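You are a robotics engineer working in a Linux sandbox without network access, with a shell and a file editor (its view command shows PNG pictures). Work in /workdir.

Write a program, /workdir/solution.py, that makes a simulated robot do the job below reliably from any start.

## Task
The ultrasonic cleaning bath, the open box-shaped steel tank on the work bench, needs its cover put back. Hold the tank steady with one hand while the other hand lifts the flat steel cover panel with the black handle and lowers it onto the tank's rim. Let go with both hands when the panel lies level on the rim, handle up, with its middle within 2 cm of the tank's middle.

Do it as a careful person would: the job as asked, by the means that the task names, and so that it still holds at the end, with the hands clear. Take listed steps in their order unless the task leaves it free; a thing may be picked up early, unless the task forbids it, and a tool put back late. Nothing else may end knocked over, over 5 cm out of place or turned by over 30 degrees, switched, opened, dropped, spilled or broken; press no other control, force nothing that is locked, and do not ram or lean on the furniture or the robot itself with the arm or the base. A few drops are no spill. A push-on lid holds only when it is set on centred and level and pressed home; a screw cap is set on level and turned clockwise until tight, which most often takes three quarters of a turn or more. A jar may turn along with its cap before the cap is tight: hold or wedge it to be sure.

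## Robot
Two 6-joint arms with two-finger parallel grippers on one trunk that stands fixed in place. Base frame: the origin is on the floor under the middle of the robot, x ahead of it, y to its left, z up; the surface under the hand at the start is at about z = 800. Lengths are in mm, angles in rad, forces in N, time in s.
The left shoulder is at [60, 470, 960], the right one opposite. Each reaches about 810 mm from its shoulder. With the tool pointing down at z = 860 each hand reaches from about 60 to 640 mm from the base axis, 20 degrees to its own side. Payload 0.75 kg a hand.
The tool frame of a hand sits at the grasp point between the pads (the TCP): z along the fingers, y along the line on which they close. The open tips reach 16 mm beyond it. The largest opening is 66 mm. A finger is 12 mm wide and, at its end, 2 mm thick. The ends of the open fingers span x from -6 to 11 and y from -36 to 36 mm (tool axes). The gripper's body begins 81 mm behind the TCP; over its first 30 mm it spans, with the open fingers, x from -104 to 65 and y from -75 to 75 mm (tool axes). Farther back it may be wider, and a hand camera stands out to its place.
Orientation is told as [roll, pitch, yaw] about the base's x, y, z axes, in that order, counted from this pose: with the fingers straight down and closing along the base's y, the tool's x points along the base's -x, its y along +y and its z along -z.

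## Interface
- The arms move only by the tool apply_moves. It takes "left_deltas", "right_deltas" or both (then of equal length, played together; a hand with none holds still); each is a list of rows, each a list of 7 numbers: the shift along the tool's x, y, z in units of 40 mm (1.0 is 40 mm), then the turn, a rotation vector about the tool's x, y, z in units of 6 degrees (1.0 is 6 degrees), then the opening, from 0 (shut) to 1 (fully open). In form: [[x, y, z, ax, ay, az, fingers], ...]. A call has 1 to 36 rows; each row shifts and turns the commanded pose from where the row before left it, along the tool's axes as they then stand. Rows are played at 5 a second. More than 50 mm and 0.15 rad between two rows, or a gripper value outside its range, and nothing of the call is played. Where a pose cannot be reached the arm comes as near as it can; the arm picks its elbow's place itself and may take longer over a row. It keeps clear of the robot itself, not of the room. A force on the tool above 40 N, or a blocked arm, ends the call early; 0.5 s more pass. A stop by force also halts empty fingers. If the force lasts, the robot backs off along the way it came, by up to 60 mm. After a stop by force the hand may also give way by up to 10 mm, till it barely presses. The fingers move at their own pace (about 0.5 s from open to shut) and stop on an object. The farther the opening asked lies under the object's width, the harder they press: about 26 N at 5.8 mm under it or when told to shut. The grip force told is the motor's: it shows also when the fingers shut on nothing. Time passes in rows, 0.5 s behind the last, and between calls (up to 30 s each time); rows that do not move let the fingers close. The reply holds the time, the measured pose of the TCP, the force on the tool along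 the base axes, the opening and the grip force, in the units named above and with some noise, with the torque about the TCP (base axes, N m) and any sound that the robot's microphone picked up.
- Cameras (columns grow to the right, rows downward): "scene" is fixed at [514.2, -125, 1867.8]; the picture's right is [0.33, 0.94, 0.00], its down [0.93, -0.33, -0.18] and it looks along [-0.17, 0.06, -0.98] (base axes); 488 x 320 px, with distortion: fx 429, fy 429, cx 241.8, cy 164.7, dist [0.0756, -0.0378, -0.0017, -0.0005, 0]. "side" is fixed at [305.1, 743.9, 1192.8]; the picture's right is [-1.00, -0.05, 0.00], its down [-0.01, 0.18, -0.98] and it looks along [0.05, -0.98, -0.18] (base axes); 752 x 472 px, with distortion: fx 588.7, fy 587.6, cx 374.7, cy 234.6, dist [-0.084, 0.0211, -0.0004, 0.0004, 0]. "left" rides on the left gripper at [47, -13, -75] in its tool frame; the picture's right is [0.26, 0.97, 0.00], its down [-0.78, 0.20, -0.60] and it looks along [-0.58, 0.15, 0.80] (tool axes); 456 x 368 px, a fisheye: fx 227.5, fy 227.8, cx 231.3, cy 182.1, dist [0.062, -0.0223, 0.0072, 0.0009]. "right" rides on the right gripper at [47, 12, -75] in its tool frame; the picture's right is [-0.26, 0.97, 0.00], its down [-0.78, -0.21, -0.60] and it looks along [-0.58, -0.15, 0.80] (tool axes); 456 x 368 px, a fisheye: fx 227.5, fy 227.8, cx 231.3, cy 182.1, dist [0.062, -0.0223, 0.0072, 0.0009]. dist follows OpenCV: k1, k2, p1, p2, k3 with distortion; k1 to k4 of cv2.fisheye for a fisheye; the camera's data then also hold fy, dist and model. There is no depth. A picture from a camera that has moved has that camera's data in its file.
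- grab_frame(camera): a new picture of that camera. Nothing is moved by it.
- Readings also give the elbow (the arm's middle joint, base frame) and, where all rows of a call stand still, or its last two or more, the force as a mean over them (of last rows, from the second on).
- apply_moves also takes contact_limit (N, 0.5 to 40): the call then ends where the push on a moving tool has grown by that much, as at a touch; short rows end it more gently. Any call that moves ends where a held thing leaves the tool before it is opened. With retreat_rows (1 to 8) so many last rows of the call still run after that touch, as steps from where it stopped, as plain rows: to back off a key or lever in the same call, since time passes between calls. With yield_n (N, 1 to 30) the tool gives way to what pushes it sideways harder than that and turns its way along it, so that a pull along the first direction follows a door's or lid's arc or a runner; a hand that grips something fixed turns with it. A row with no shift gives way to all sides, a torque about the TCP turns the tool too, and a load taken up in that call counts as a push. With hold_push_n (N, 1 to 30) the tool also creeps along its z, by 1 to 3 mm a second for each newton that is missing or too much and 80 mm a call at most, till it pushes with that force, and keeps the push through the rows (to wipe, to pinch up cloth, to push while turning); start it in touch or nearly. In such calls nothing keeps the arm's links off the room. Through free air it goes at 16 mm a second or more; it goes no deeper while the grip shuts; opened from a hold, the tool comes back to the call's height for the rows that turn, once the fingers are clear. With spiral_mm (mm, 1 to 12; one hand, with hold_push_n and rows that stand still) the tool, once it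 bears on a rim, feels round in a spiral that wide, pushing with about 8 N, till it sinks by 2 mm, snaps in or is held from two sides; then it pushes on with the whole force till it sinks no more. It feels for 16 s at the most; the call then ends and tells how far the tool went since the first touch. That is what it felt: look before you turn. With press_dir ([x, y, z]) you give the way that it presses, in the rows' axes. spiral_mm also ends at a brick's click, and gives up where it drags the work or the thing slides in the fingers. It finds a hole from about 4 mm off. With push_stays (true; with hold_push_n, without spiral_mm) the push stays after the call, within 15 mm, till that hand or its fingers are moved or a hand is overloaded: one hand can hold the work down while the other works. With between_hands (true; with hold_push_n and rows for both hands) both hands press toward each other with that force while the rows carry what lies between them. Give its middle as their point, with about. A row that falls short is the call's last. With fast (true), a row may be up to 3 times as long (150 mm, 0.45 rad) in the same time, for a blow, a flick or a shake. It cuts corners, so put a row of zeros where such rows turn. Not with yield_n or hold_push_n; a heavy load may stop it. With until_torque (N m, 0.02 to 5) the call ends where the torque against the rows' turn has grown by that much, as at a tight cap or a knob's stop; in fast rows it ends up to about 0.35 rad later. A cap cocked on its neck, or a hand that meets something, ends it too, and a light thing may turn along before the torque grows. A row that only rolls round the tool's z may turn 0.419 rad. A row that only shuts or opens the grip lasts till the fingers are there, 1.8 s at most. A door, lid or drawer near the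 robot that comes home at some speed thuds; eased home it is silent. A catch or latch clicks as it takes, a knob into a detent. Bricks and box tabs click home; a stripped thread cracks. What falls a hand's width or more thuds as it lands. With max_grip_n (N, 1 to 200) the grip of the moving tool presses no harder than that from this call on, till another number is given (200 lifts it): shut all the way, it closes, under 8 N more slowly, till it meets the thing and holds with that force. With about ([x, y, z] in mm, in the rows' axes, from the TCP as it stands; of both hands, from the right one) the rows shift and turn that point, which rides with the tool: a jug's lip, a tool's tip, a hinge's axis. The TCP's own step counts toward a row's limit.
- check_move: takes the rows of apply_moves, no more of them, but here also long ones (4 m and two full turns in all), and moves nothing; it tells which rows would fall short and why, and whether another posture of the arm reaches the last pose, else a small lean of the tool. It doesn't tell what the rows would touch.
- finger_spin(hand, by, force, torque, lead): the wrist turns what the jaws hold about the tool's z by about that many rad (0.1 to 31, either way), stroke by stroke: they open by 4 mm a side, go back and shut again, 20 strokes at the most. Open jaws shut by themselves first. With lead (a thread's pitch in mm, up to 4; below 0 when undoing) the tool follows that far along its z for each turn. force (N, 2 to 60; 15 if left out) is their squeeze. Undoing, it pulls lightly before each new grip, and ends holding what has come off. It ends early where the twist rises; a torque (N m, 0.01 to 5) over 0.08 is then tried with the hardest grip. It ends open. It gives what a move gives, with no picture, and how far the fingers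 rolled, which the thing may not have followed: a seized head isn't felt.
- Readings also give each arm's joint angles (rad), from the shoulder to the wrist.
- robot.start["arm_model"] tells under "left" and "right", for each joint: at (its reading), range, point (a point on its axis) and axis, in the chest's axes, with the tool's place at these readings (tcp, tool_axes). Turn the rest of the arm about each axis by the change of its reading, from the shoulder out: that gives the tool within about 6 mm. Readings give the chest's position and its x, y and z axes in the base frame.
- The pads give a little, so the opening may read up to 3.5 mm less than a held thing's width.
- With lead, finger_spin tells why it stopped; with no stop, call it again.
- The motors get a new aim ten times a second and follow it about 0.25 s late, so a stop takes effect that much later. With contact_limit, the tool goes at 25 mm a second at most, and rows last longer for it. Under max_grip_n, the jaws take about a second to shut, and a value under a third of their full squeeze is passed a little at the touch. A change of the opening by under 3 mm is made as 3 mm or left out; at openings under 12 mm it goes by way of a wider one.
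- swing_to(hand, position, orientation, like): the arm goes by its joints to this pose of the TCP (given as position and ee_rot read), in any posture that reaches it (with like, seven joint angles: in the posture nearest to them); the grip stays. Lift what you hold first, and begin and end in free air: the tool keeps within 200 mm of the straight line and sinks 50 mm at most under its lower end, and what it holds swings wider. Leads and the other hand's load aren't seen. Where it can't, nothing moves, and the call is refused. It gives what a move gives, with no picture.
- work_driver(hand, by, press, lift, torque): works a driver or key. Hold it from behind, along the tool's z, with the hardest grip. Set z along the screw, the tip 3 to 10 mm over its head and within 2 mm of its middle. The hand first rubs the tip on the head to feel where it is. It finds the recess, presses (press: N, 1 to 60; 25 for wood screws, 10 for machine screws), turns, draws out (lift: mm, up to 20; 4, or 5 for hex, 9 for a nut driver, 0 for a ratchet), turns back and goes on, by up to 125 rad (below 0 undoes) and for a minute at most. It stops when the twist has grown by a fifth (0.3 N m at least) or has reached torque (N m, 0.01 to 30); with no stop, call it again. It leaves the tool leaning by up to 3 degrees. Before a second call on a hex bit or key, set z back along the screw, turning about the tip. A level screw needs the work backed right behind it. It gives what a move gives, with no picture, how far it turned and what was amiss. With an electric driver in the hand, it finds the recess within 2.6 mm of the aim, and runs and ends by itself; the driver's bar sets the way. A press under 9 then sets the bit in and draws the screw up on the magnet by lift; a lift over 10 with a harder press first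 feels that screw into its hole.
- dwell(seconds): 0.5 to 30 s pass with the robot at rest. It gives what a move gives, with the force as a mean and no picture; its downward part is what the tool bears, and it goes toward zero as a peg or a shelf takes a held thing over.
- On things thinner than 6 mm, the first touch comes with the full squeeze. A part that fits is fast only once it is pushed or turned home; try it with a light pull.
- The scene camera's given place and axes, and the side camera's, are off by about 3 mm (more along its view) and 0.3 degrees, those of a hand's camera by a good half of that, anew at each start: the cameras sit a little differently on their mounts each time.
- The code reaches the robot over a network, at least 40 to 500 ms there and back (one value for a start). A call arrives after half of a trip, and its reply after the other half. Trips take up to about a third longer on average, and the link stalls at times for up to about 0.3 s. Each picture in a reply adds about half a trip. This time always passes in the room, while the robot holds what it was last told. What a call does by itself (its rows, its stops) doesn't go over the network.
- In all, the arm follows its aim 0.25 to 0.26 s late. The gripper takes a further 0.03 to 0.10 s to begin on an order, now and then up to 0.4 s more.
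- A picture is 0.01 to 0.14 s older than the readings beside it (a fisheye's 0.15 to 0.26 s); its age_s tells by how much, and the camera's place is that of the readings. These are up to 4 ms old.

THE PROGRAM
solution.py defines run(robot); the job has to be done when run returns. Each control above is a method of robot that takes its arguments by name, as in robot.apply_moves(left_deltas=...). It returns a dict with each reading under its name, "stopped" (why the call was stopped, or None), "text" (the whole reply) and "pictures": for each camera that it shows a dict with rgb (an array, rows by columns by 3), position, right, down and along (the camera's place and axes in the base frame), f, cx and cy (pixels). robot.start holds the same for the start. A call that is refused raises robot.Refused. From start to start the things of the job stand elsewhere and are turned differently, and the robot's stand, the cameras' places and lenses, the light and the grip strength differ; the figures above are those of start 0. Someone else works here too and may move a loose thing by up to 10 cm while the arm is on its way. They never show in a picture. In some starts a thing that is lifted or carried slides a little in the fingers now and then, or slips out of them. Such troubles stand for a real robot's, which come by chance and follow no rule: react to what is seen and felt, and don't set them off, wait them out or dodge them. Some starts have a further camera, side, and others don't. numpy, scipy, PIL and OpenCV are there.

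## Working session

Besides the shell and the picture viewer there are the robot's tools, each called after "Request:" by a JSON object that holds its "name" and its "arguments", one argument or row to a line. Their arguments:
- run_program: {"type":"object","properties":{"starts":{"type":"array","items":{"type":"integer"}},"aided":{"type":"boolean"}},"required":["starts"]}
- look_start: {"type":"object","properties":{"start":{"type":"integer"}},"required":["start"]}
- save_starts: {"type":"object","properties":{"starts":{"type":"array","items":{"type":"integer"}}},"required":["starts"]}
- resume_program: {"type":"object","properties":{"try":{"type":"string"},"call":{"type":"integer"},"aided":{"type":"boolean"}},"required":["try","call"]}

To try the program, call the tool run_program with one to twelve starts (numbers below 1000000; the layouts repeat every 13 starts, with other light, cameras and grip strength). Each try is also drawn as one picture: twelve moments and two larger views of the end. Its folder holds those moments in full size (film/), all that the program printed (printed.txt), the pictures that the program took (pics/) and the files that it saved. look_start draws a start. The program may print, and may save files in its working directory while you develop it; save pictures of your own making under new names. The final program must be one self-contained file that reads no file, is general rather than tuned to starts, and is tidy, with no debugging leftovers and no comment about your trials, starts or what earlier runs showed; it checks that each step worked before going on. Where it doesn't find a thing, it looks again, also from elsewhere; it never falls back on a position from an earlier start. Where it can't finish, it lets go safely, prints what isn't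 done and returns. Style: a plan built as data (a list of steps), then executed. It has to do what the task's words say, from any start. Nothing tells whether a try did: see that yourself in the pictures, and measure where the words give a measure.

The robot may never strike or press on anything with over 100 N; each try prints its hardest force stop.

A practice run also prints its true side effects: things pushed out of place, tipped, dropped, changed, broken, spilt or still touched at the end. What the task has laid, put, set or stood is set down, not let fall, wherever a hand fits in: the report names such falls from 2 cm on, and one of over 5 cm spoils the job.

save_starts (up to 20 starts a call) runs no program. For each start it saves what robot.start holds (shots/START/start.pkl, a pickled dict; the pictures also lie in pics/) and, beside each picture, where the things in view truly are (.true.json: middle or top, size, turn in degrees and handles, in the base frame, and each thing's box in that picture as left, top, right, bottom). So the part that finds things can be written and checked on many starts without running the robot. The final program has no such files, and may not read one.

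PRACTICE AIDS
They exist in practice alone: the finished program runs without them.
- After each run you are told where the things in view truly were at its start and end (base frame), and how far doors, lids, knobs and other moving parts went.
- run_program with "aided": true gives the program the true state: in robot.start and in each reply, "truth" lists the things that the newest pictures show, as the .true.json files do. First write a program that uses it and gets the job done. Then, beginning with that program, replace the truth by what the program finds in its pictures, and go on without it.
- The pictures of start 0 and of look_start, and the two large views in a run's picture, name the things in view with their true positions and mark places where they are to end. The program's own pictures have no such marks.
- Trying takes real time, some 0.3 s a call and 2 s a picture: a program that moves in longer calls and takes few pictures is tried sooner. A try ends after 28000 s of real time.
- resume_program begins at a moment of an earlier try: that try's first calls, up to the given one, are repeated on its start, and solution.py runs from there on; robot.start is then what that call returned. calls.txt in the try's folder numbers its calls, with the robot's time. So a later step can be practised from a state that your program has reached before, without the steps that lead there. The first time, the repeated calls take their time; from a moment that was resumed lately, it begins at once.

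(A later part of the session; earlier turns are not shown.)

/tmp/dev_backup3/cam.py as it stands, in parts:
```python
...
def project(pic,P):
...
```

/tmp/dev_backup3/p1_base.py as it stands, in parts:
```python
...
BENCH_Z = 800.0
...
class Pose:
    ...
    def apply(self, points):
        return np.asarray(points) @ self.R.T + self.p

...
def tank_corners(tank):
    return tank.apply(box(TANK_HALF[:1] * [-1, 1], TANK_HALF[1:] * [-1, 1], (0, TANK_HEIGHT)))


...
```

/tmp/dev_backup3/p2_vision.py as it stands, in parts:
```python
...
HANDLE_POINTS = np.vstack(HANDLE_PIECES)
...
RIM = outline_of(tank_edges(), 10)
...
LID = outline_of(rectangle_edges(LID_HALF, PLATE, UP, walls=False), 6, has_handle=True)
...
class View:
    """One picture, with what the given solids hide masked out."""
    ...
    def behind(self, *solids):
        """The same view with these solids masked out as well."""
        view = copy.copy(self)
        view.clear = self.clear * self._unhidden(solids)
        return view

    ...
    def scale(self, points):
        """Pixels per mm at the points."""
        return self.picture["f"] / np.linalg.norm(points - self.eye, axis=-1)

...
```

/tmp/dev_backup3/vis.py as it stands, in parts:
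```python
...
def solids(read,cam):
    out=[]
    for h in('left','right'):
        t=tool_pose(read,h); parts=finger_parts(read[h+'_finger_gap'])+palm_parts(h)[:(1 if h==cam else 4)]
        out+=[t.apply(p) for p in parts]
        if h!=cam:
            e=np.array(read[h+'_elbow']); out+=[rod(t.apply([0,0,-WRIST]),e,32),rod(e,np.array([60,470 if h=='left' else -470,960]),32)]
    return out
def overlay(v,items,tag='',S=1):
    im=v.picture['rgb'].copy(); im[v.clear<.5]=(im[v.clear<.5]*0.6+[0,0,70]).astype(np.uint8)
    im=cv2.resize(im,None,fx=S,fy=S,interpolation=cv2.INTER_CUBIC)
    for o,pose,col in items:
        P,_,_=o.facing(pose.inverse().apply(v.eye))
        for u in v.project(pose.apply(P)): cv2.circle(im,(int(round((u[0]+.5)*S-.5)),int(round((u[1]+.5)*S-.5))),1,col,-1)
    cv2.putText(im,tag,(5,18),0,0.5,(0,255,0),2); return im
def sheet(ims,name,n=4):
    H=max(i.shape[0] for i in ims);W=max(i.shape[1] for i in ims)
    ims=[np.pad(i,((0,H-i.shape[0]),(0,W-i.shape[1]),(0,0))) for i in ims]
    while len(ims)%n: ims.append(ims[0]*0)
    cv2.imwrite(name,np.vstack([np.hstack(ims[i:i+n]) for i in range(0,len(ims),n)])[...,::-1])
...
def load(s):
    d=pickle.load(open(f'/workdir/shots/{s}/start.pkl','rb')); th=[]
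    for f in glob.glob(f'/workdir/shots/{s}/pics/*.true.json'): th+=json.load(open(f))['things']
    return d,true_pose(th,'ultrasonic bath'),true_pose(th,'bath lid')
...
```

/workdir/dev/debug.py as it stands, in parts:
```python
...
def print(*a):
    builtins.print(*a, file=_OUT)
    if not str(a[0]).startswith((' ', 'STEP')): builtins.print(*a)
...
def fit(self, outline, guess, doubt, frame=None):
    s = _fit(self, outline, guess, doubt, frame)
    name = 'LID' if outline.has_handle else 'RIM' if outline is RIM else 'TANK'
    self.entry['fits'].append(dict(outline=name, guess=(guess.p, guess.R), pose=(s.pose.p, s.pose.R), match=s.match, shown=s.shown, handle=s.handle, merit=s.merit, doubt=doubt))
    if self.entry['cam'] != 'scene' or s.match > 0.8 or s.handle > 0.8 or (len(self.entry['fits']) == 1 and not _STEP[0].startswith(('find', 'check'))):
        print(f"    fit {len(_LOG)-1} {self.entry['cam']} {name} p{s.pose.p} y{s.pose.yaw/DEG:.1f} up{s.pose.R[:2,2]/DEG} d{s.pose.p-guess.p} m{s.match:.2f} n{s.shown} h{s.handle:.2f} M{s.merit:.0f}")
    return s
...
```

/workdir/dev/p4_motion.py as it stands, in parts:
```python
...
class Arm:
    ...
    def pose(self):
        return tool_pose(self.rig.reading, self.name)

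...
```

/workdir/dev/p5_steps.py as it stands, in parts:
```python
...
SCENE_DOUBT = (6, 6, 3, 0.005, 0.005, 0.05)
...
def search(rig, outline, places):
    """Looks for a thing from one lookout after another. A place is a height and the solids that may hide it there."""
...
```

Request:
{"name": "save_starts", "arguments": {
  "starts": [500,501,502,503,504,505,506,507,508,509,510,511,512,513,514,515,516,517,518,519]
}}

```text
shots/500: start.pkl, pics/000_scene.true.json, pics/000_right.true.json, pics/000_left.true.json, pics/000_side.true.json
shots/501: start.pkl, pics/000_scene.true.json, pics/000_right.true.json, pics/000_left.true.json, pics/000_side.true.json
shots/502: start.pkl, pics/000_scene.true.json, pics/000_right.true.json, pics/000_left.true.json, pics/000_side.true.json
shots/503: start.pkl, pics/000_scene.true.json, pics/000_right.true.json, pics/000_left.true.json, pics/000_side.true.json
shots/504: start.pkl, pics/000_scene.true.json, pics/000_right.true.json, pics/000_left.true.json, pics/000_side.true.json
shots/505: start.pkl, pics/000_scene.true.json, pics/000_right.true.json, pics/000_left.true.json, pics/000_side.true.json
shots/506: start.pkl, pics/000_scene.true.json, pics/000_right.true.json, pics/000_left.true.json, pics/000_side.true.json
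shots/507: start.pkl, pics/000_scene.true.json, pics/000_right.true.json, pics/000_left.true.json, pics/000_side.true.json
shots/508: start.pkl, pics/000_scene.true.json, pics/000_right.true.json, pics/000_left.true.json, pics/000_side.true.json
shots/509: start.pkl, pics/000_scene.true.json, pics/000_right.true.json, pics/000_left.true.json, pics/000_side.true.json
shots/510: start.pkl, pics/000_scene.true.json, pics/000_right.true.json, pics/000_left.true.json, pics/000_side.true.json
shots/511: start.pkl, pics/000_scene.true.json, pics/000_right.true.json, pics/000_left.true.json, pics/000_side.true.json
shots/512: start.pkl, pics/000_scene.true.json, pics/000_right.true.json, pics/000_left.true.json, pics/000_side.true.json
shots/513: start.pkl, pics/000_scene.true.json, pics/000_right.true.json, pics/000_left.true.json, pics/000_side.true.json
shots/514: start.pkl, pics/000_scene.true.json, pics/000_right.true.json, pics/000_left.true.json, pics/000_side.true.json
shots/515: start.pkl, pics/000_scene.true.json, pics/000_right.true.json, pics/000_left.true.json, pics/000_side.true.json
shots/516: start.pkl, pics/000_scene.true.json, pics/000_right.true.json, pics/000_left.true.json, pics/000_side.true.json
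shots/517: start.pkl, pics/000_scene.true.json, pics/000_right.true.json, pics/000_left.true.json, pics/000_side.true.json
shots/518: start.pkl, pics/000_scene.true.json, pics/000_right.true.json, pics/000_left.true.json, pics/000_side.true.json
shots/519: start.pkl, pics/000_scene.true.json, pics/000_right.true.json, pics/000_left.true.json, pics/000_side.true.json
```

Request:
{"name": "save_starts", "arguments": {
  "starts": [520,521,522,523,524,525,526,527,528,529,530,531,532,533,534,535,536,537,538,539]
}}

```text
shots/520: start.pkl, pics/000_scene.true.json, pics/000_right.true.json, pics/000_left.true.json, pics/000_side.true.json
shots/521: start.pkl, pics/000_scene.true.json, pics/000_right.true.json, pics/000_left.true.json, pics/000_side.true.json
shots/522: start.pkl, pics/000_scene.true.json, pics/000_right.true.json, pics/000_left.true.json, pics/000_side.true.json
shots/523: start.pkl, pics/000_scene.true.json, pics/000_right.true.json, pics/000_left.true.json, pics/000_side.true.json
shots/524: start.pkl, pics/000_scene.true.json, pics/000_right.true.json, pics/000_left.true.json, pics/000_side.true.json
shots/525: start.pkl, pics/000_scene.true.json, pics/000_right.true.json, pics/000_left.true.json, pics/000_side.true.json
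shots/526: start.pkl, pics/000_scene.true.json, pics/000_right.true.json, pics/000_left.true.json, pics/000_side.true.json
shots/527: start.pkl, pics/000_scene.true.json, pics/000_right.true.json, pics/000_left.true.json, pics/000_side.true.json
shots/528: start.pkl, pics/000_scene.true.json, pics/000_right.true.json, pics/000_left.true.json, pics/000_side.true.json
shots/529: start.pkl, pics/000_scene.true.json, pics/000_right.true.json, pics/000_left.true.json, pics/000_side.true.json
shots/530: start.pkl, pics/000_scene.true.json, pics/000_right.true.json, pics/000_left.true.json, pics/000_side.true.json
shots/531: start.pkl, pics/000_scene.true.json, pics/000_right.true.json, pics/000_left.true.json, pics/000_side.true.json
shots/532: start.pkl, pics/000_scene.true.json, pics/000_right.true.json, pics/000_left.true.json, pics/000_side.true.json
shots/533: start.pkl, pics/000_scene.true.json, pics/000_right.true.json, pics/000_left.true.json, pics/000_side.true.json
shots/534: start.pkl, pics/000_scene.true.json, pics/000_right.true.json, pics/000_left.true.json, pics/000_side.true.json
shots/535: start.pkl, pics/000_scene.true.json, pics/000_right.true.json, pics/000_left.true.json, pics/000_side.true.json
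shots/536: start.pkl, pics/000_scene.true.json, pics/000_right.true.json, pics/000_left.true.json, pics/000_side.true.json
shots/537: start.pkl, pics/000_scene.true.json, pics/000_right.true.json, pics/000_left.true.json, pics/000_side.true.json
shots/538: start.pkl, pics/000_scene.true.json, pics/000_right.true.json, pics/000_left.true.json, pics/000_side.true.json
shots/539: start.pkl, pics/000_scene.true.json, pics/000_right.true.json, pics/000_left.true.json, pics/000_side.true.json
```

Request:
{"name": "save_starts", "arguments": {
  "starts": [540,541,542,543,544,545,546,547,548,549,550,551,552,553,554,555,556,557,558,559]
}}

```text
shots/540: start.pkl, pics/000_scene.true.json, pics/000_right.true.json, pics/000_left.true.json, pics/000_side.true.json
shots/541: start.pkl, pics/000_scene.true.json, pics/000_right.true.json, pics/000_left.true.json, pics/000_side.true.json
shots/542: start.pkl, pics/000_scene.true.json, pics/000_right.true.json, pics/000_left.true.json, pics/000_side.true.json
shots/543: start.pkl, pics/000_scene.true.json, pics/000_right.true.json, pics/000_left.true.json, pics/000_side.true.json
shots/544: start.pkl, pics/000_scene.true.json, pics/000_right.true.json, pics/000_left.true.json, pics/000_side.true.json
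shots/545: start.pkl, pics/000_scene.true.json, pics/000_right.true.json, pics/000_left.true.json, pics/000_side.true.json
shots/546: start.pkl, pics/000_scene.true.json, pics/000_right.true.json, pics/000_left.true.json, pics/000_side.true.json
shots/547: start.pkl, pics/000_scene.true.json, pics/000_right.true.json, pics/000_left.true.json, pics/000_side.true.json
shots/548: start.pkl, pics/000_scene.true.json, pics/000_right.true.json, pics/000_left.true.json, pics/000_side.true.json
shots/549: start.pkl, pics/000_scene.true.json, pics/000_right.true.json, pics/000_left.true.json, pics/000_side.true.json
shots/550: start.pkl, pics/000_scene.true.json, pics/000_right.true.json, pics/000_left.true.json, pics/000_side.true.json
shots/551: start.pkl, pics/000_scene.true.json, pics/000_right.true.json, pics/000_left.true.json, pics/000_side.true.json
shots/552: start.pkl, pics/000_scene.true.json, pics/000_right.true.json, pics/000_left.true.json, pics/000_side.true.json
shots/553: start.pkl, pics/000_scene.true.json, pics/000_right.true.json, pics/000_left.true.json, pics/000_side.true.json
shots/554: start.pkl, pics/000_scene.true.json, pics/000_right.true.json, pics/000_left.true.json, pics/000_side.true.json
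shots/555: start.pkl, pics/000_scene.true.json, pics/000_right.true.json, pics/000_left.true.json, pics/000_side.true.json
shots/556: start.pkl, pics/000_scene.true.json, pics/000_right.true.json, pics/000_left.true.json, pics/000_side.true.json
shots/557: start.pkl, pics/000_scene.true.json, pics/000_right.true.json, pics/000_left.true.json, pics/000_side.true.json
shots/558: start.pkl, pics/000_scene.true.json, pics/000_right.true.json, pics/000_left.true.json, pics/000_side.true.json
shots/559: start.pkl, pics/000_scene.true.json, pics/000_right.true.json, pics/000_left.true.json, pics/000_side.true.json
```

```bash
cd /workdir && cat dev/vis.py | head -40
```

```text
import sys,pickle,json,glob,time
exec(open('/workdir/dev/p1_base.py').read()); exec(open('/workdir/dev/p2_vision.py').read())
np.set_printoptions(precision=1,suppress=True,linewidth=170)
def solids(read,cam):
    out=[]
    for h in('left','right'):
        t=tool_pose(read,h); parts=finger_parts(read[h+'_finger_gap'])+palm_parts(h)[:(1 if h==cam else 4)]
        out+=[t.apply(p) for p in parts]
        if h!=cam:
            e=np.array(read[h+'_elbow']); out+=[rod(t.apply([0,0,-WRIST]),e,32),rod(e,np.array([60,470 if h=='left' else -470,960]),32)]
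    return out
def overlay(v,items,tag='',S=1):
    im=v.picture['rgb'].copy(); im[v.clear<.5]=(im[v.clear<.5]*0.6+[0,0,70]).astype(np.uint8)
    im=cv2.resize(im,None,fx=S,fy=S,interpolation=cv2.INTER_CUBIC)
    for o,pose,col in items:
        P,_,_=o.facing(pose.inverse().apply(v.eye))
        for u in v.project(pose.apply(P)): cv2.circle(im,(int(round((u[0]+.5)*S-.5)),int(round((u[1]+.5)*S-.5))),1,col,-1)
    cv2.putText(im,tag,(5,18),0,0.5,(0,255,0),2); return im
def sheet(ims,name,n=4):
    H=max(i.shape[0] for i in ims);W=max(i.shape[1] for i in ims)
    ims=[np.pad(i,((0,H-i.shape[0]),(0,W-i.shape[1]),(0,0))) for i in ims]
    while len(ims)%n: ims.append(ims[0]*0)
    cv2.imwrite(name,np.vstack([np.hstack(ims[i:i+n]) for i in range(0,len(ims),n)])[...,::-1])
def true_pose(things,name):
    for t in things:
        if t['name']==name: return level_pose(*t['centre'][:2],t['centre'][2]-t['size'][2]/2,t['yaw']*DEG)
def load(s):
    d=pickle.load(open(f'/workdir/shots/{s}/start.pkl','rb')); th=[]
    for f in glob.glob(f'/workdir/shots/{s}/pics/*.true.json'): th+=json.load(open(f))['things']
    return d,true_pose(th,'ultrasonic bath'),true_pose(th,'bath lid')
def rep(s,t): return f'd={s.pose.p-t.p} dyaw={wrap(s.pose.yaw-t.yaw,np.pi)/DEG:.1f} tilt={s.pose.tilt/DEG:.1f} m={s.match:.2f} n={s.points} h={s.handle:.2f} sp={s.spread:.1f}'
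exec(open('/workdir/dev/p3_plan.py').read())
```

```bash
cd /workdir && cat > dev/t15.py <<'E'
exec(open('/workdir/dev/vis.py').read())
from multiprocessing import Pool
WORK_AREA = (230, 680, -560, 420); SCENE_DOUBT = (6, 6, 3, 0.005, 0.005, 0.05)
LAY={}
for s in range(13): _,t,l=load(s); LAY[s]=(t,l)
def is_sure(outline, seen):
    if outline.has_handle: return seen.shown >= 60 and seen.match > 0.45 and seen.handle > 0.85
    return seen.shown >= 60 and seen.match > 0.8
def one(s):
    cv2.setNumThreads(1)
    d=pickle.load(open(f'/workdir/shots/{s}/start.pkl','rb')); tank,lid=LAY[s%13]
    v=View(d['pictures']['scene'],solids(d,'scene')); H,W=v.light.shape
    def margin(P):
        u=v.project(P); m=np.minimum(np.minimum(u[:,0],W-1-u[:,0]),np.minimum(u[:,1],H-1-u[:,1]))/v.scale(P)
        return m.min()
    out=f"{s} margin lid {margin(lid.apply(LID.points)):.0f} handle {margin(lid.apply(HANDLE_POINTS)):.0f} rim {margin(tank.apply(RIM.points)):.0f} mean {v.picture['rgb'].mean():.0f}"
    for name,o,t,vv in(('T',RIM,tank,v),('L',LID,lid,v.behind(tank_corners(tank)))):
        f=[vv.fit(o,g,SCENE_DOUBT) for g in vv.search(o,BENCH_Z,WORK_AREA)]
        ok=[x for x in f if is_sure(o,x)]
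        b=max(ok or f,key=lambda x:x.merit)
        out+=f" | {name}{'' if ok else ' NONE'} e{np.linalg.norm((b.pose.p-t.p)[:2]):.0f} m{b.match:.2f} n{b.shown} h{b.handle:.2f}"
    return out
if __name__=='__main__':
    with Pool(4) as p: R=p.map(one,range(500,560))
    import re
    for r in R:
        m=[int(x) for x in re.findall(r'(?:lid|handle|rim) (-?\d+)',r)]; e=[int(x) for x in re.findall(r' e(\d+)',r)]
        if min(m)<70 or 'NONE' in r or max(e)>12: print(r)
E
nproc; time python dev/t15.py
```

```text
2
505 margin lid 230 handle 316 rim 216 mean 104 | T e3 m0.98 n103 h0.00 | L NONE e195 m0.30 n183 h0.51
506 margin lid 144 handle 262 rim 186 mean 91 | T e8 m0.99 n106 h0.00 | L NONE e321 m0.55 n186 h0.33
509 margin lid 29 handle 138 rim 140 mean 98 | T e4 m0.97 n130 h0.00 | L e5 m0.99 n214 h1.00
510 margin lid 240 handle 362 rim -52 mean 109 | T e9 m1.00 n119 h0.00 | L e9 m0.98 n164 h1.00
512 margin lid 105 handle 238 rim 198 mean 118 | T e3 m1.00 n91 h0.00 | L NONE e226 m0.51 n159 h0.00
516 margin lid 21 handle 137 rim 160 mean 124 | T e5 m0.98 n125 h0.00 | L e5 m0.99 n214 h1.00
519 margin lid 161 handle 276 rim 278 mean 124 | T e11 m0.99 n152 h0.00 | L e13 m0.89 n214 h1.00
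524 margin lid 162 handle 287 rim 146 mean 113 | T e2 m0.99 n91 h0.00 | L NONE e531 m0.68 n120 h0.62
525 margin lid 194 handle 315 rim 286 mean 106 | T e15 m0.99 n93 h0.00 | L e20 m0.90 n148 h0.92
526 margin lid 17 handle 149 rim 199 mean 102 | T e3 m0.99 n107 h0.00 | L e4 m0.99 n213 h1.00
528 margin lid 161 handle 260 rim 39 mean 108 | T e4 m0.98 n139 h0.00 | L e6 m1.00 n133 h1.00
531 margin lid -3 handle 126 rim 166 mean 113 | T e5 m0.97 n142 h0.00 | L e2 m0.99 n208 h1.00
535 margin lid 13 handle 138 rim 168 mean 118 | T e3 m0.99 n101 h0.00 | L e5 m1.00 n196 h1.00
538 margin lid 108 handle 241 rim 182 mean 112 | T e4 m1.00 n88 h0.00 | L NONE e337 m0.54 n169 h0.32
541 margin lid 237 handle 341 rim 161 mean 101 | T e6 m1.00 n125 h0.00 | L NONE e494 m0.55 n137 h0.21
543 margin lid 257 handle 363 rim -56 mean 99 | T e5 m0.97 n134 h0.00 | L e6 m0.97 n191 h1.00
544 margin lid 205 handle 310 rim 14 mean 97 | T e5 m0.97 n139 h0.00 | L e4 m0.99 n194 h1.00
545 margin lid 41 handle 173 rim 87 mean 86 | T e5 m1.00 n134 h0.00 | L e9 m0.92 n199 h1.00
549 margin lid 171 handle 298 rim -73 mean 101 | T e1 m0.96 n108 h0.00 | L e2 m1.00 n160 h1.00
550 margin lid 144 handle 263 rim 63 mean 126 | T e6 m1.00 n123 h0.00 | L e7 m0.99 n172 h1.00
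551 margin lid 310 handle 436 rim 51 mean 120 | T e4 m0.90 n156 h0.00 | L NONE e7 m0.99 n86 h0.00
556 margin lid 220 handle 321 rim 17 mean 103 | T e3 m0.99 n156 h0.00 | L e5 m0.99 n165 h1.00
558 margin lid 152 handle 272 rim 157 mean 122 | T e7 m0.94 n114 h0.00 | L NONE e322 m0.48 n190 h0.37
real	1m19.649s
user	2m28.617s
sys	0m7.664s
```

```bash
cd /workdir && cat > dev/t16.py <<'E'
exec(open('/workdir/dev/vis.py').read())
LAY={}
for s in range(13): _,t,l=load(s); LAY[s]=(t,l)
ims=[]
for s in map(int,sys.argv[1:]):
    d=pickle.load(open(f'/workdir/shots/{s}/start.pkl','rb')); tank,lid=LAY[s%13]
    v=View(d['pictures']['scene'],solids(d,'scene'))
    ims.append(overlay(v,[(RIM,tank,(0,255,0)),(LID,lid,(255,255,0))],str(s)))
sheet(ims,'pics/m.png',3)
E
python dev/t16.py 505 506 524 538 551 525 549 543 531
```

```text
(no output)
```

View /workdir/pics/m.png

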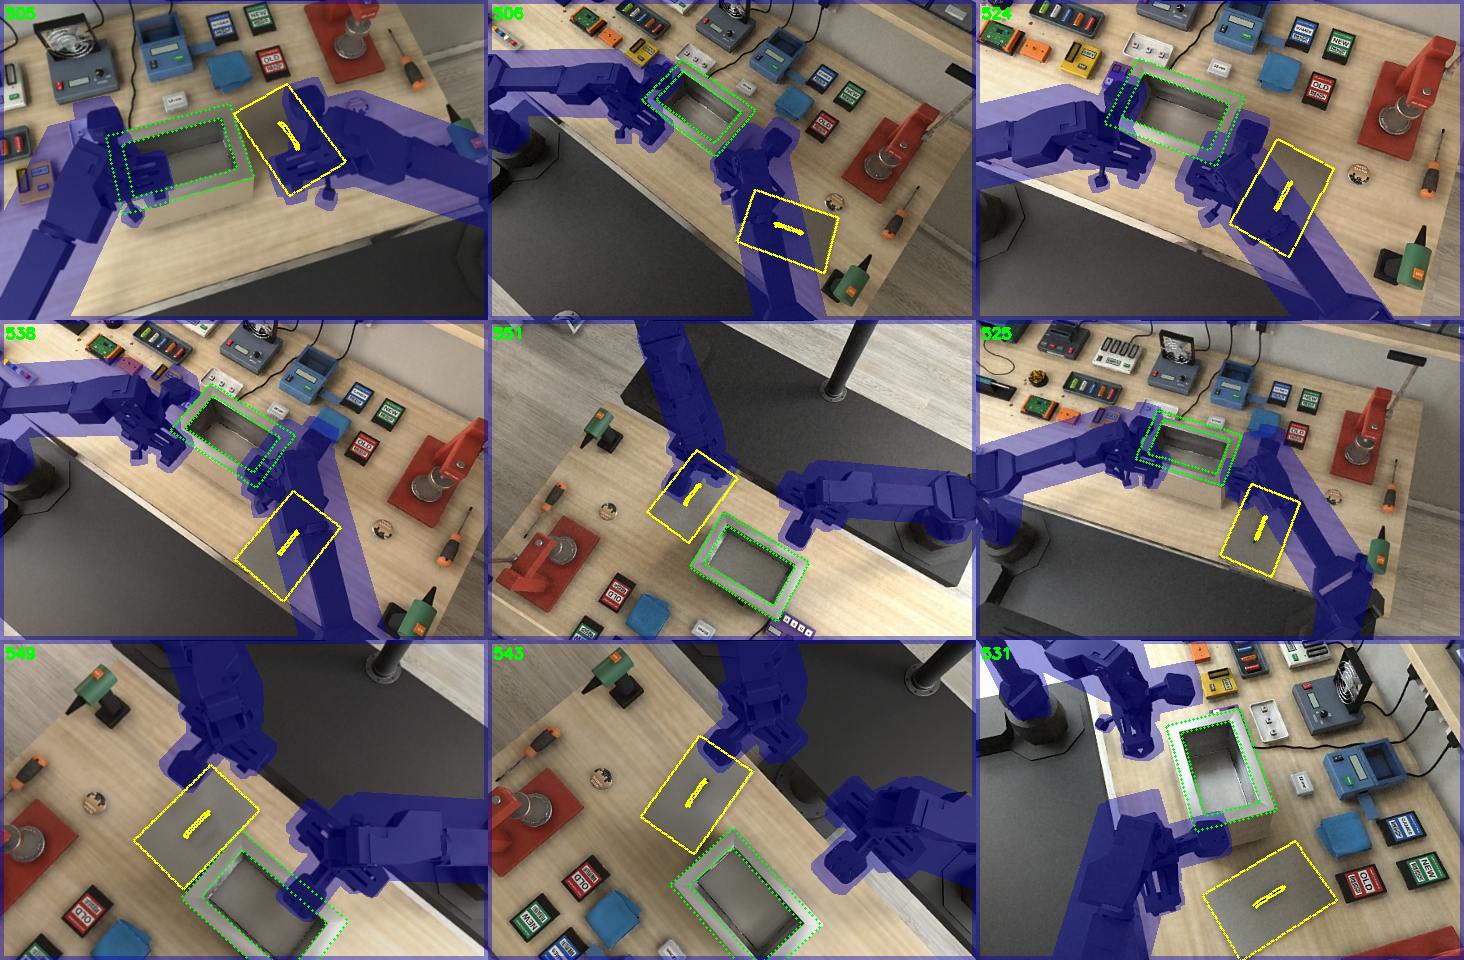

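Request:
{"name": "run_program", "arguments": {
  "starts": [549,543,525,531,506,510],
  "aided": true
}}

```text
start 549: the program ran to its end; ended at 280 s after 185 calls; force stops 0; side effects: none; picture: runs/018_start549/film.png
truly, at the start (base frame, mm): ultrasonic bath middle [448.0, 150.0, 890.0], turned 90.0 degrees; bath lid middle [397.0, -91.0, 816.0], turned -3.0 degrees; ultrasonic bath timer knob middle [544.0, 184.0, 832.0], turned to 0.0 degrees (shut 0.0, open 270.0); air duster trigger key middle [300.0, -450.0, 969.0], slid to -0.0 (shut 0.0, open 2.0); air duster middle [342.0, -450.0, 883.0], turned 90.0 degrees; badge blank middle [520.0, -320.0, 803.0], turned -90.0 degrees
truly, at the end (base frame, mm): ultrasonic bath middle [449.0, 149.0, 890.0], turned 90.0 degrees; bath lid middle [449.0, 153.0, 996.0], turned 90.0 degrees; air duster trigger key middle [300.0, -450.0, 969.0], slid to -0.0 (shut 0.0, open 2.0); air duster middle [342.0, -450.0, 883.0], turned 90.0 degrees; macro pad d key middle [516.0, 323.0, 820.0], slid to -0.0 (shut 0.0, open 4.0); macro pad c key middle [516.0, 347.0, 820.0], slid to -0.0 (shut 0.0, open 4.0); macro pad b key middle [516.0, 371.0, 820.0], slid to -0.0 (shut 0.0, open 4.0); macro pad a key middle [516.0, 395.0, 820.0], slid to -0.0 (shut 0.0, open 4.0); macro pad power switch middle [519.0, 298.0, 818.0], turned to -0.0 degrees (shut 0.0, open 24.0); macro pad middle [540.0, 350.0, 810.0], turned -90.0 degrees; ultrasonic bath timer knob middle [546.0, 182.0, 832.0], turned to 0.0 degrees (shut 0.0, open 270.0); key switch middle [650.0, 340.0, 810.0], turned -90.0 degrees; key switch middle [650.0, 300.0, 810.0], turned -90.0 degrees; key switch middle [650.0, 380.0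, 810.0], turned -90.0 degrees; switch tray middle [650.0, 340.0, 806.0], turned -90.0 degrees
truly, parts that move: ultrasonic bath timer knob turns from 0 (shut) to 270 (open) degrees: 0 at the start, 0 to 0 on the way, 0 at the end; air duster trigger key slides from 0 (shut) to 2 (open) mm: -0 at the start, -0 to -0 on the way, -0 at the end; macro pad c key slides from 0 (shut) to 4 (open) mm: -0 at the start, -0 to -0 on the way, -0 at the end; macro pad d key slides from 0 (shut) to 4 (open) mm: -0 at the start, -0 to -0 on the way, -0 at the end; macro pad b key slides from 0 (shut) to 4 (open) mm: -0 at the start, -0 to -0 on the way, -0 at the end; macro pad power switch turns from 0 (shut) to 24 (open) degrees: -0 at the start, -0 to -0 on the way, -0 at the end; macro pad a key slides from 0 (shut) to 4 (open) mm: -0 at the start, -0 to -0 on the way, -0 at the end; label printer print key slides from 0 (shut) to 2 (open) mm: -0 at the start, -0 to -0 on the way, -0 at the end
Could not confirm that the cover is seated: it lies askew, 73 mm off the tank's middle.
Could not bring the cover over its seat: the right arm stopped (stopped in row 10 (right hand): the held thing left the tool; the commanded pose is now the measured one).
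Done: the cover lies on the rim, 4 mm from the tank's middle.

start 543: the program ran to its end; ended at 232 s after 144 calls; force stops 0; side effects: none; picture: runs/018_start543/film.png
truly, at the start (base frame, mm): ultrasonic bath middle [498.0, 100.0, 890.0], turned 90.0 degrees; bath lid middle [408.0, -172.0, 816.0], turned -167.0 degrees; air duster trigger key middle [350.0, -500.0, 969.0], slid to -0.0 (shut 0.0, open 2.0); air duster middle [393.0, -500.0, 883.0], turned 90.0 degrees; ultrasonic bath timer knob middle [594.0, 134.0, 832.0], turned to 0.0 degrees (shut 0.0, open 270.0)
truly, at the end (base frame, mm): ultrasonic bath middle [499.0, 100.0, 890.0], turned 90.0 degrees; bath lid middle [499.0, 99.0, 996.0], turned -89.0 degrees; air duster trigger key middle [350.0, -500.0, 969.0], slid to -0.0 (shut 0.0, open 2.0); air duster middle [393.0, -500.0, 883.0], turned 90.0 degrees; macro pad d key middle [566.0, 273.0, 820.0], slid to -0.0 (shut 0.0, open 4.0); macro pad c key middle [566.0, 297.0, 820.0], slid to -0.0 (shut 0.0, open 4.0); macro pad power switch middle [569.0, 248.0, 818.0], turned to -0.0 degrees (shut 0.0, open 24.0); macro pad b key middle [566.0, 321.0, 820.0], slid to -0.0 (shut 0.0, open 4.0); macro pad a key middle [566.0, 345.0, 820.0], slid to -0.0 (shut 0.0, open 4.0); ultrasonic bath power button middle [589.0, 194.0, 826.0], slid to -0.0 (shut 0.0, open 2.0); macro pad middle [590.0, 300.0, 810.0], turned -90.0 degrees; ultrasonic bath timer knob middle [595.0, 133.0, 832.0], turned to 0.0 degrees (shut 0.0, open 270.0); battery tester test key middle [578.0, 432.0, 822.0], slid to -0.0 (shut 0.0, open 2.0); battery tester middle [600.0, 450.0, 814.0], turned -90.0 degrees; key switch middle [700.0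, 250.0, 810.0], turned -90.0 degrees; key switch middle [700.0, 290.0, 810.0], turned -90.0 degrees
truly, parts that move: air duster trigger key slides from 0 (shut) to 2 (open) mm: -0 at the start, -0 to -0 on the way, -0 at the end; ultrasonic bath timer knob turns from 0 (shut) to 270 (open) degrees: 0 at the start, 0 to 0 on the way, 0 at the end; macro pad a key slides from 0 (shut) to 4 (open) mm: -0 at the start, -0 to -0 on the way, -0 at the end; macro pad b key slides from 0 (shut) to 4 (open) mm: -0 at the start, -0 to -0 on the way, -0 at the end; macro pad c key slides from 0 (shut) to 4 (open) mm: -0 at the start, -0 to -0 on the way, -0 at the end; battery tester test key slides from 0 (shut) to 2 (open) mm: -0 at the start, -0 to -0 on the way, -0 at the end; ultrasonic bath power button slides from 0 (shut) to 2 (open) mm: -0 at the start, -0 to -0 on the way, -0 at the end; macro pad d key slides from 0 (shut) to 4 (open) mm: -0 at the start, -0 to -0 on the way, -0 at the end
Could not confirm that the cover is seated: it lies askew, 77 mm off the tank's middle.
Done: the cover lies on the rim, 3 mm from the tank's middle.

start 525: the program ran to its end; ended at 156 s after 100 calls; force stops 0; side effects: none; picture: runs/018_start525/film.png
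truly, at the start (base frame, mm): ultrasonic bath middle [448.0, 50.0, 890.0], turned 90.0 degrees; bath lid middle [332.0, -221.0, 816.0], turned -5.0 degrees; air duster trigger key middle [300.0, -550.0, 969.0], slid to -0.0 (shut 0.0, open 2.0); ultrasonic bath timer knob middle [544.0, 84.0, 832.0], turned to 0.0 degrees (shut 0.0, open 270.0); ultrasonic bath power button middle [538.0, 144.0, 826.0], slid to -0.0 (shut 0.0, open 2.0); macro pad b key middle [516.0, 271.0, 820.0], slid to -0.0 (shut 0.0, open 4.0); macro pad a key middle [516.0, 295.0, 820.0], slid to -0.0 (shut 0.0, open 4.0); air duster middle [342.0, -550.0, 883.0], turned 90.0 degrees; macro pad middle [540.0, 250.0, 810.0], turned -90.0 degrees; badge blank middle [520.0, -420.0, 803.0], turned -90.0 degrees
truly, at the end (base frame, mm): ultrasonic bath middle [448.0, 49.0, 890.0], turned 90.0 degrees; bath lid middle [443.0, 52.0, 996.0], turned 88.0 degrees; air duster trigger key middle [300.0, -550.0, 969.0], slid to -0.0 (shut 0.0, open 2.0); air duster middle [342.0, -550.0, 883.0], turned 90.0 degrees; macro pad c key middle [516.0, 247.0, 820.0], slid to -0.0 (shut 0.0, open 4.0); macro pad d key middle [516.0, 223.0, 820.0], slid to -0.0 (shut 0.0, open 4.0); macro pad b key middle [516.0, 271.0, 820.0], slid to -0.0 (shut 0.0, open 4.0); macro pad a key middle [516.0, 295.0, 820.0], slid to -0.0 (shut 0.0, open 4.0); macro pad power switch middle [519.0, 198.0, 818.0], turned to -0.0 degrees (shut 0.0, open 24.0); macro pad middle [540.0, 250.0, 810.0], turned -90.0 degrees; ultrasonic bath power button middle [539.0, 144.0, 826.0], slid to -0.0 (shut 0.0, open 2.0); battery tester test key middle [528.0, 382.0, 822.0], slid to -0.0 (shut 0.0, open 2.0); ultrasonic bath timer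 knob middle [545.0, 83.0, 832.0], turned to 0.0 degrees (shut 0.0, open 270.0); battery tester middle [550.0, 400.0, 814.0], turned -90.0 degrees; key switch middle [650.0, 240.0, 810.0], turned -90.0 degrees; key switch middle [650.0, 280.0, 810.0], turned -90.0 degrees
truly, parts that move: air duster trigger key slides from 0 (shut) to 2 (open) mm: -0 at the start, -0 to -0 on the way, -0 at the end; ultrasonic bath timer knob turns from 0 (shut) to 270 (open) degrees: 0 at the start, 0 to 0 on the way, 0 at the end; ultrasonic bath power button slides from 0 (shut) to 2 (open) mm: -0 at the start, -0 to -0 on the way, -0 at the end; macro pad b key slides from 0 (shut) to 4 (open) mm: -0 at the start, -0 to -0 on the way, -0 at the end; macro pad a key slides from 0 (shut) to 4 (open) mm: -0 at the start, -0 to -0 on the way, -0 at the end; brass insert slides from 0 (shut) to 6 (open) mm: 0 at the start, 0 to 0 on the way, 0 at the end; battery tester test key slides from 0 (shut) to 2 (open) mm: -0 at the start, -0 to -0 on the way, -0 at the end; macro pad c key slides from 0 (shut) to 4 (open) mm: -0 at the start, -0 to -0 on the way, -0 at the end
Could not bring the fingers astride the handle: the hand's camera does not show it where it should be.
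Done: the cover lies on the rim, 5 mm from the tank's middle.

start 531: the program ran to its end; ended at 129 s after 93 calls; force stops 0; side effects: none; picture: runs/018_start531/film.png
truly, at the start (base frame, mm): ultrasonic bath middle [448.0, 150.0, 890.0], turned 90.0 degrees; bath lid middle [493.0, -123.0, 816.0], turned -166.0 degrees; air duster trigger key middle [300.0, -450.0, 969.0], slid to -0.0 (shut 0.0, open 2.0); air duster middle [342.0, -450.0, 883.0], turned 90.0 degrees; macro pad middle [540.0, 350.0, 810.0], turned -90.0 degrees; badge blank middle [520.0, -320.0, 803.0], turned -90.0 degrees
truly, at the end (base frame, mm): ultrasonic bath middle [449.0, 150.0, 890.0], turned 90.0 degrees; bath lid middle [449.0, 150.0, 996.0], turned -88.0 degrees; air duster trigger key middle [300.0, -450.0, 969.0], slid to -0.0 (shut 0.0, open 2.0); air duster middle [342.0, -450.0, 883.0], turned 90.0 degrees; macro pad d key middle [516.0, 323.0, 820.0], slid to -0.0 (shut 0.0, open 4.0); macro pad c key middle [516.0, 347.0, 820.0], slid to -0.0 (shut 0.0, open 4.0); macro pad b key middle [516.0, 371.0, 820.0], slid to -0.0 (shut 0.0, open 4.0); macro pad power switch middle [519.0, 298.0, 818.0], turned to -0.0 degrees (shut 0.0, open 24.0); macro pad a key middle [516.0, 395.0, 820.0], slid to -0.0 (shut 0.0, open 4.0); macro pad middle [540.0, 350.0, 810.0], turned -90.0 degrees; battery tester test key middle [528.0, 482.0, 822.0], slid to -0.0 (shut 0.0, open 2.0); battery tester middle [550.0, 500.0, 814.0], turned -90.0 degrees; key switch middle [650.0, 340.0, 810.0], turned -90.0 degrees; key switch middle [650.0, 300.0, 810.0], turned -90.0 degrees; key switch middle [650.0, 380.0, 810.0], turned -90.0 degrees; switch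 tray middle [650.0, 340.0, 806.0], turned -90.0 degrees
truly, parts that move: air duster trigger key slides from 0 (shut) to 2 (open) mm: -0 at the start, -0 to -0 on the way, -0 at the end; battery tester test key slides from 0 (shut) to 2 (open) mm: -0 at the start, -0 to -0 on the way, -0 at the end; macro pad d key slides from 0 (shut) to 4 (open) mm: -0 at the start, -0 to -0 on the way, -0 at the end; macro pad c key slides from 0 (shut) to 4 (open) mm: -0 at the start, -0 to -0 on the way, -0 at the end; macro pad b key slides from 0 (shut) to 4 (open) mm: -0 at the start, -0 to -0 on the way, -0 at the end; macro pad power switch turns from 0 (shut) to 24 (open) degrees: -0 at the start, -0 to -0 on the way, -0 at the end; macro pad a key slides from 0 (shut) to 4 (open) mm: -0 at the start, -0 to -0 on the way, -0 at the end; badge press ram slides from 0 (shut) to 60 (open) mm: -0 at the start, -0 to -0 on the way, -0 at the end
Done: the cover lies on the rim, 2 mm from the tank's middle.

start 506: the program ran to its end; ended at 138 s after 83 calls; force stops 0; side effects: none; picture: runs/018_start506/film.png
truly, at the start (base frame, mm): ultrasonic bath middle [448.0, 100.0, 890.0], turned 90.0 degrees; bath lid middle [360.0, -302.0, 816.0], turned -71.0 degrees; air duster trigger key middle [300.0, -500.0, 969.0], slid to -0.0 (shut 0.0, open 2.0); air duster middle [342.0, -500.0, 883.0], turned 90.0 degrees; badge blank middle [520.0, -370.0, 803.0], turned -90.0 degrees; macro pad middle [540.0, 300.0, 810.0], turned -90.0 degrees
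truly, at the end (base frame, mm): ultrasonic bath middle [448.0, 100.0, 890.0], turned 90.0 degrees; bath lid middle [449.0, 94.0, 996.0], turned 89.0 degrees; air duster trigger key middle [300.0, -500.0, 969.0], slid to -0.0 (shut 0.0, open 2.0); air duster middle [342.0, -500.0, 883.0], turned 90.0 degrees; macro pad c key middle [516.0, 297.0, 820.0], slid to -0.0 (shut 0.0, open 4.0); macro pad d key middle [516.0, 273.0, 820.0], slid to -0.0 (shut 0.0, open 4.0); macro pad b key middle [516.0, 321.0, 820.0], slid to -0.0 (shut 0.0, open 4.0); macro pad a key middle [516.0, 345.0, 820.0], slid to -0.0 (shut 0.0, open 4.0); macro pad power switch middle [519.0, 248.0, 818.0], turned to -0.0 degrees (shut 0.0, open 24.0); macro pad middle [540.0, 300.0, 810.0], turned -90.0 degrees; battery tester test key middle [528.0, 432.0, 822.0], slid to -0.0 (shut 0.0, open 2.0); battery tester middle [550.0, 450.0, 814.0], turned -90.0 degrees; key switch middle [650.0, 290.0, 810.0], turned -90.0 degrees; key switch middle [650.0, 250.0, 810.0], turned -90.0 degrees; key switch middle [650.0, 330.0, 810.0], turned -90.0 degrees; switch tray middle [650.0, 290.0, 806.0], turned -90.0 degrees
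truly, parts that move: air duster trigger key slides from 0 (shut) to 2 (open) mm: -0 at the start, -0 to -0 on the way, -0 at the end; battery tester test key slides from 0 (shut) to 2 (open) mm: -0 at the start, -0 to -0 on the way, -0 at the end; macro pad a key slides from 0 (shut) to 4 (open) mm: -0 at the start, -0 to -0 on the way, -0 at the end; macro pad c key slides from 0 (shut) to 4 (open) mm: -0 at the start, -0 to -0 on the way, -0 at the end; macro pad d key slides from 0 (shut) to 4 (open) mm: -0 at the start, -0 to -0 on the way, -0 at the end; macro pad b key slides from 0 (shut) to 4 (open) mm: -0 at the start, -0 to -0 on the way, -0 at the end; macro pad power switch turns from 0 (shut) to 24 (open) degrees: -0 at the start, -0 to -0 on the way, -0 at the end; label printer power switch turns from 0 (shut) to 24 (open) degrees: -0 at the start, -0 to -0 on the way, -0 at the end
Done: the cover lies on the rim, 5 mm from the tank's middle.

start 510: the program ran to its end; ended at 275 s after 179 calls; force stops 0; side effects: none; picture: runs/018_start510/film.png
truly, at the start (base frame, mm): ultrasonic bath middle [448.0, 150.0, 890.0], turned 90.0 degrees; bath lid middle [397.0, -91.0, 816.0], turned -3.0 degrees; air duster trigger key middle [300.0, -450.0, 969.0], slid to -0.0 (shut 0.0, open 2.0); macro pad b key middle [516.0, 371.0, 820.0], slid to -0.0 (shut 0.0, open 4.0); macro pad a key middle [516.0, 395.0, 820.0], slid to -0.0 (shut 0.0, open 4.0); macro pad middle [540.0, 350.0, 810.0], turned -90.0 degrees; air duster middle [343.0, -450.0, 883.0], turned 90.0 degrees
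truly, at the end (base frame, mm): ultrasonic bath middle [449.0, 150.0, 890.0], turned 90.0 degrees; bath lid middle [451.0, 152.0, 996.0], turned 89.0 degrees; air duster trigger key middle [300.0, -450.0, 969.0], slid to -0.0 (shut 0.0, open 2.0); air duster middle [343.0, -450.0, 883.0], turned 90.0 degrees; macro pad d key middle [516.0, 323.0, 820.0], slid to -0.0 (shut 0.0, open 4.0); macro pad c key middle [516.0, 347.0, 820.0], slid to -0.0 (shut 0.0, open 4.0); macro pad b key middle [516.0, 371.0, 820.0], slid to -0.0 (shut 0.0, open 4.0); macro pad power switch middle [519.0, 298.0, 818.0], turned to -0.0 degrees (shut 0.0, open 24.0); macro pad a key middle [516.0, 395.0, 820.0], slid to -0.0 (shut 0.0, open 4.0); macro pad middle [540.0, 350.0, 810.0], turned -90.0 degrees; key switch middle [650.0, 340.0, 810.0], turned -90.0 degrees; key switch middle [650.0, 300.0, 810.0], turned -90.0 degrees; key switch middle [650.0, 380.0, 810.0], turned -90.0 degrees; switch tray middle [650.0, 340.0, 806.0], turned -90.0 degrees
truly, parts that move: air duster trigger key slides from 0 (shut) to 2 (open) mm: -0 at the start, -0 to -0 on the way, -0 at the end; macro pad b key slides from 0 (shut) to 4 (open) mm: -0 at the start, -0 to -0 on the way, -0 at the end; macro pad a key slides from 0 (shut) to 4 (open) mm: -0 at the start, -0 to -0 on the way, -0 at the end; macro pad d key slides from 0 (shut) to 4 (open) mm: -0 at the start, -0 to -0 on the way, -0 at the end; macro pad c key slides from 0 (shut) to 4 (open) mm: -0 at the start, -0 to -0 on the way, -0 at the end; macro pad power switch turns from 0 (shut) to 24 (open) degrees: -0 at the start, -0 to -0 on the way, -0 at the end; label printer print key slides from 0 (shut) to 2 (open) mm: -0 at the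 start, -0 to -0 on the way, -0 at the end; label printer power switch turns from 0 (shut) to 24 (open) degrees: -0 at the start, -0 to -0 on the way, -0 at the end
Could not confirm that the cover is seated: it lies askew, 74 mm off the tank's middle.
Could not lift the cover: the right arm stopped (stopped in row 4 (right hand): the held thing left the tool; the commanded pose is now the measured one).
Done: the cover lies on the rim, 5 mm from the tank's middle.
```

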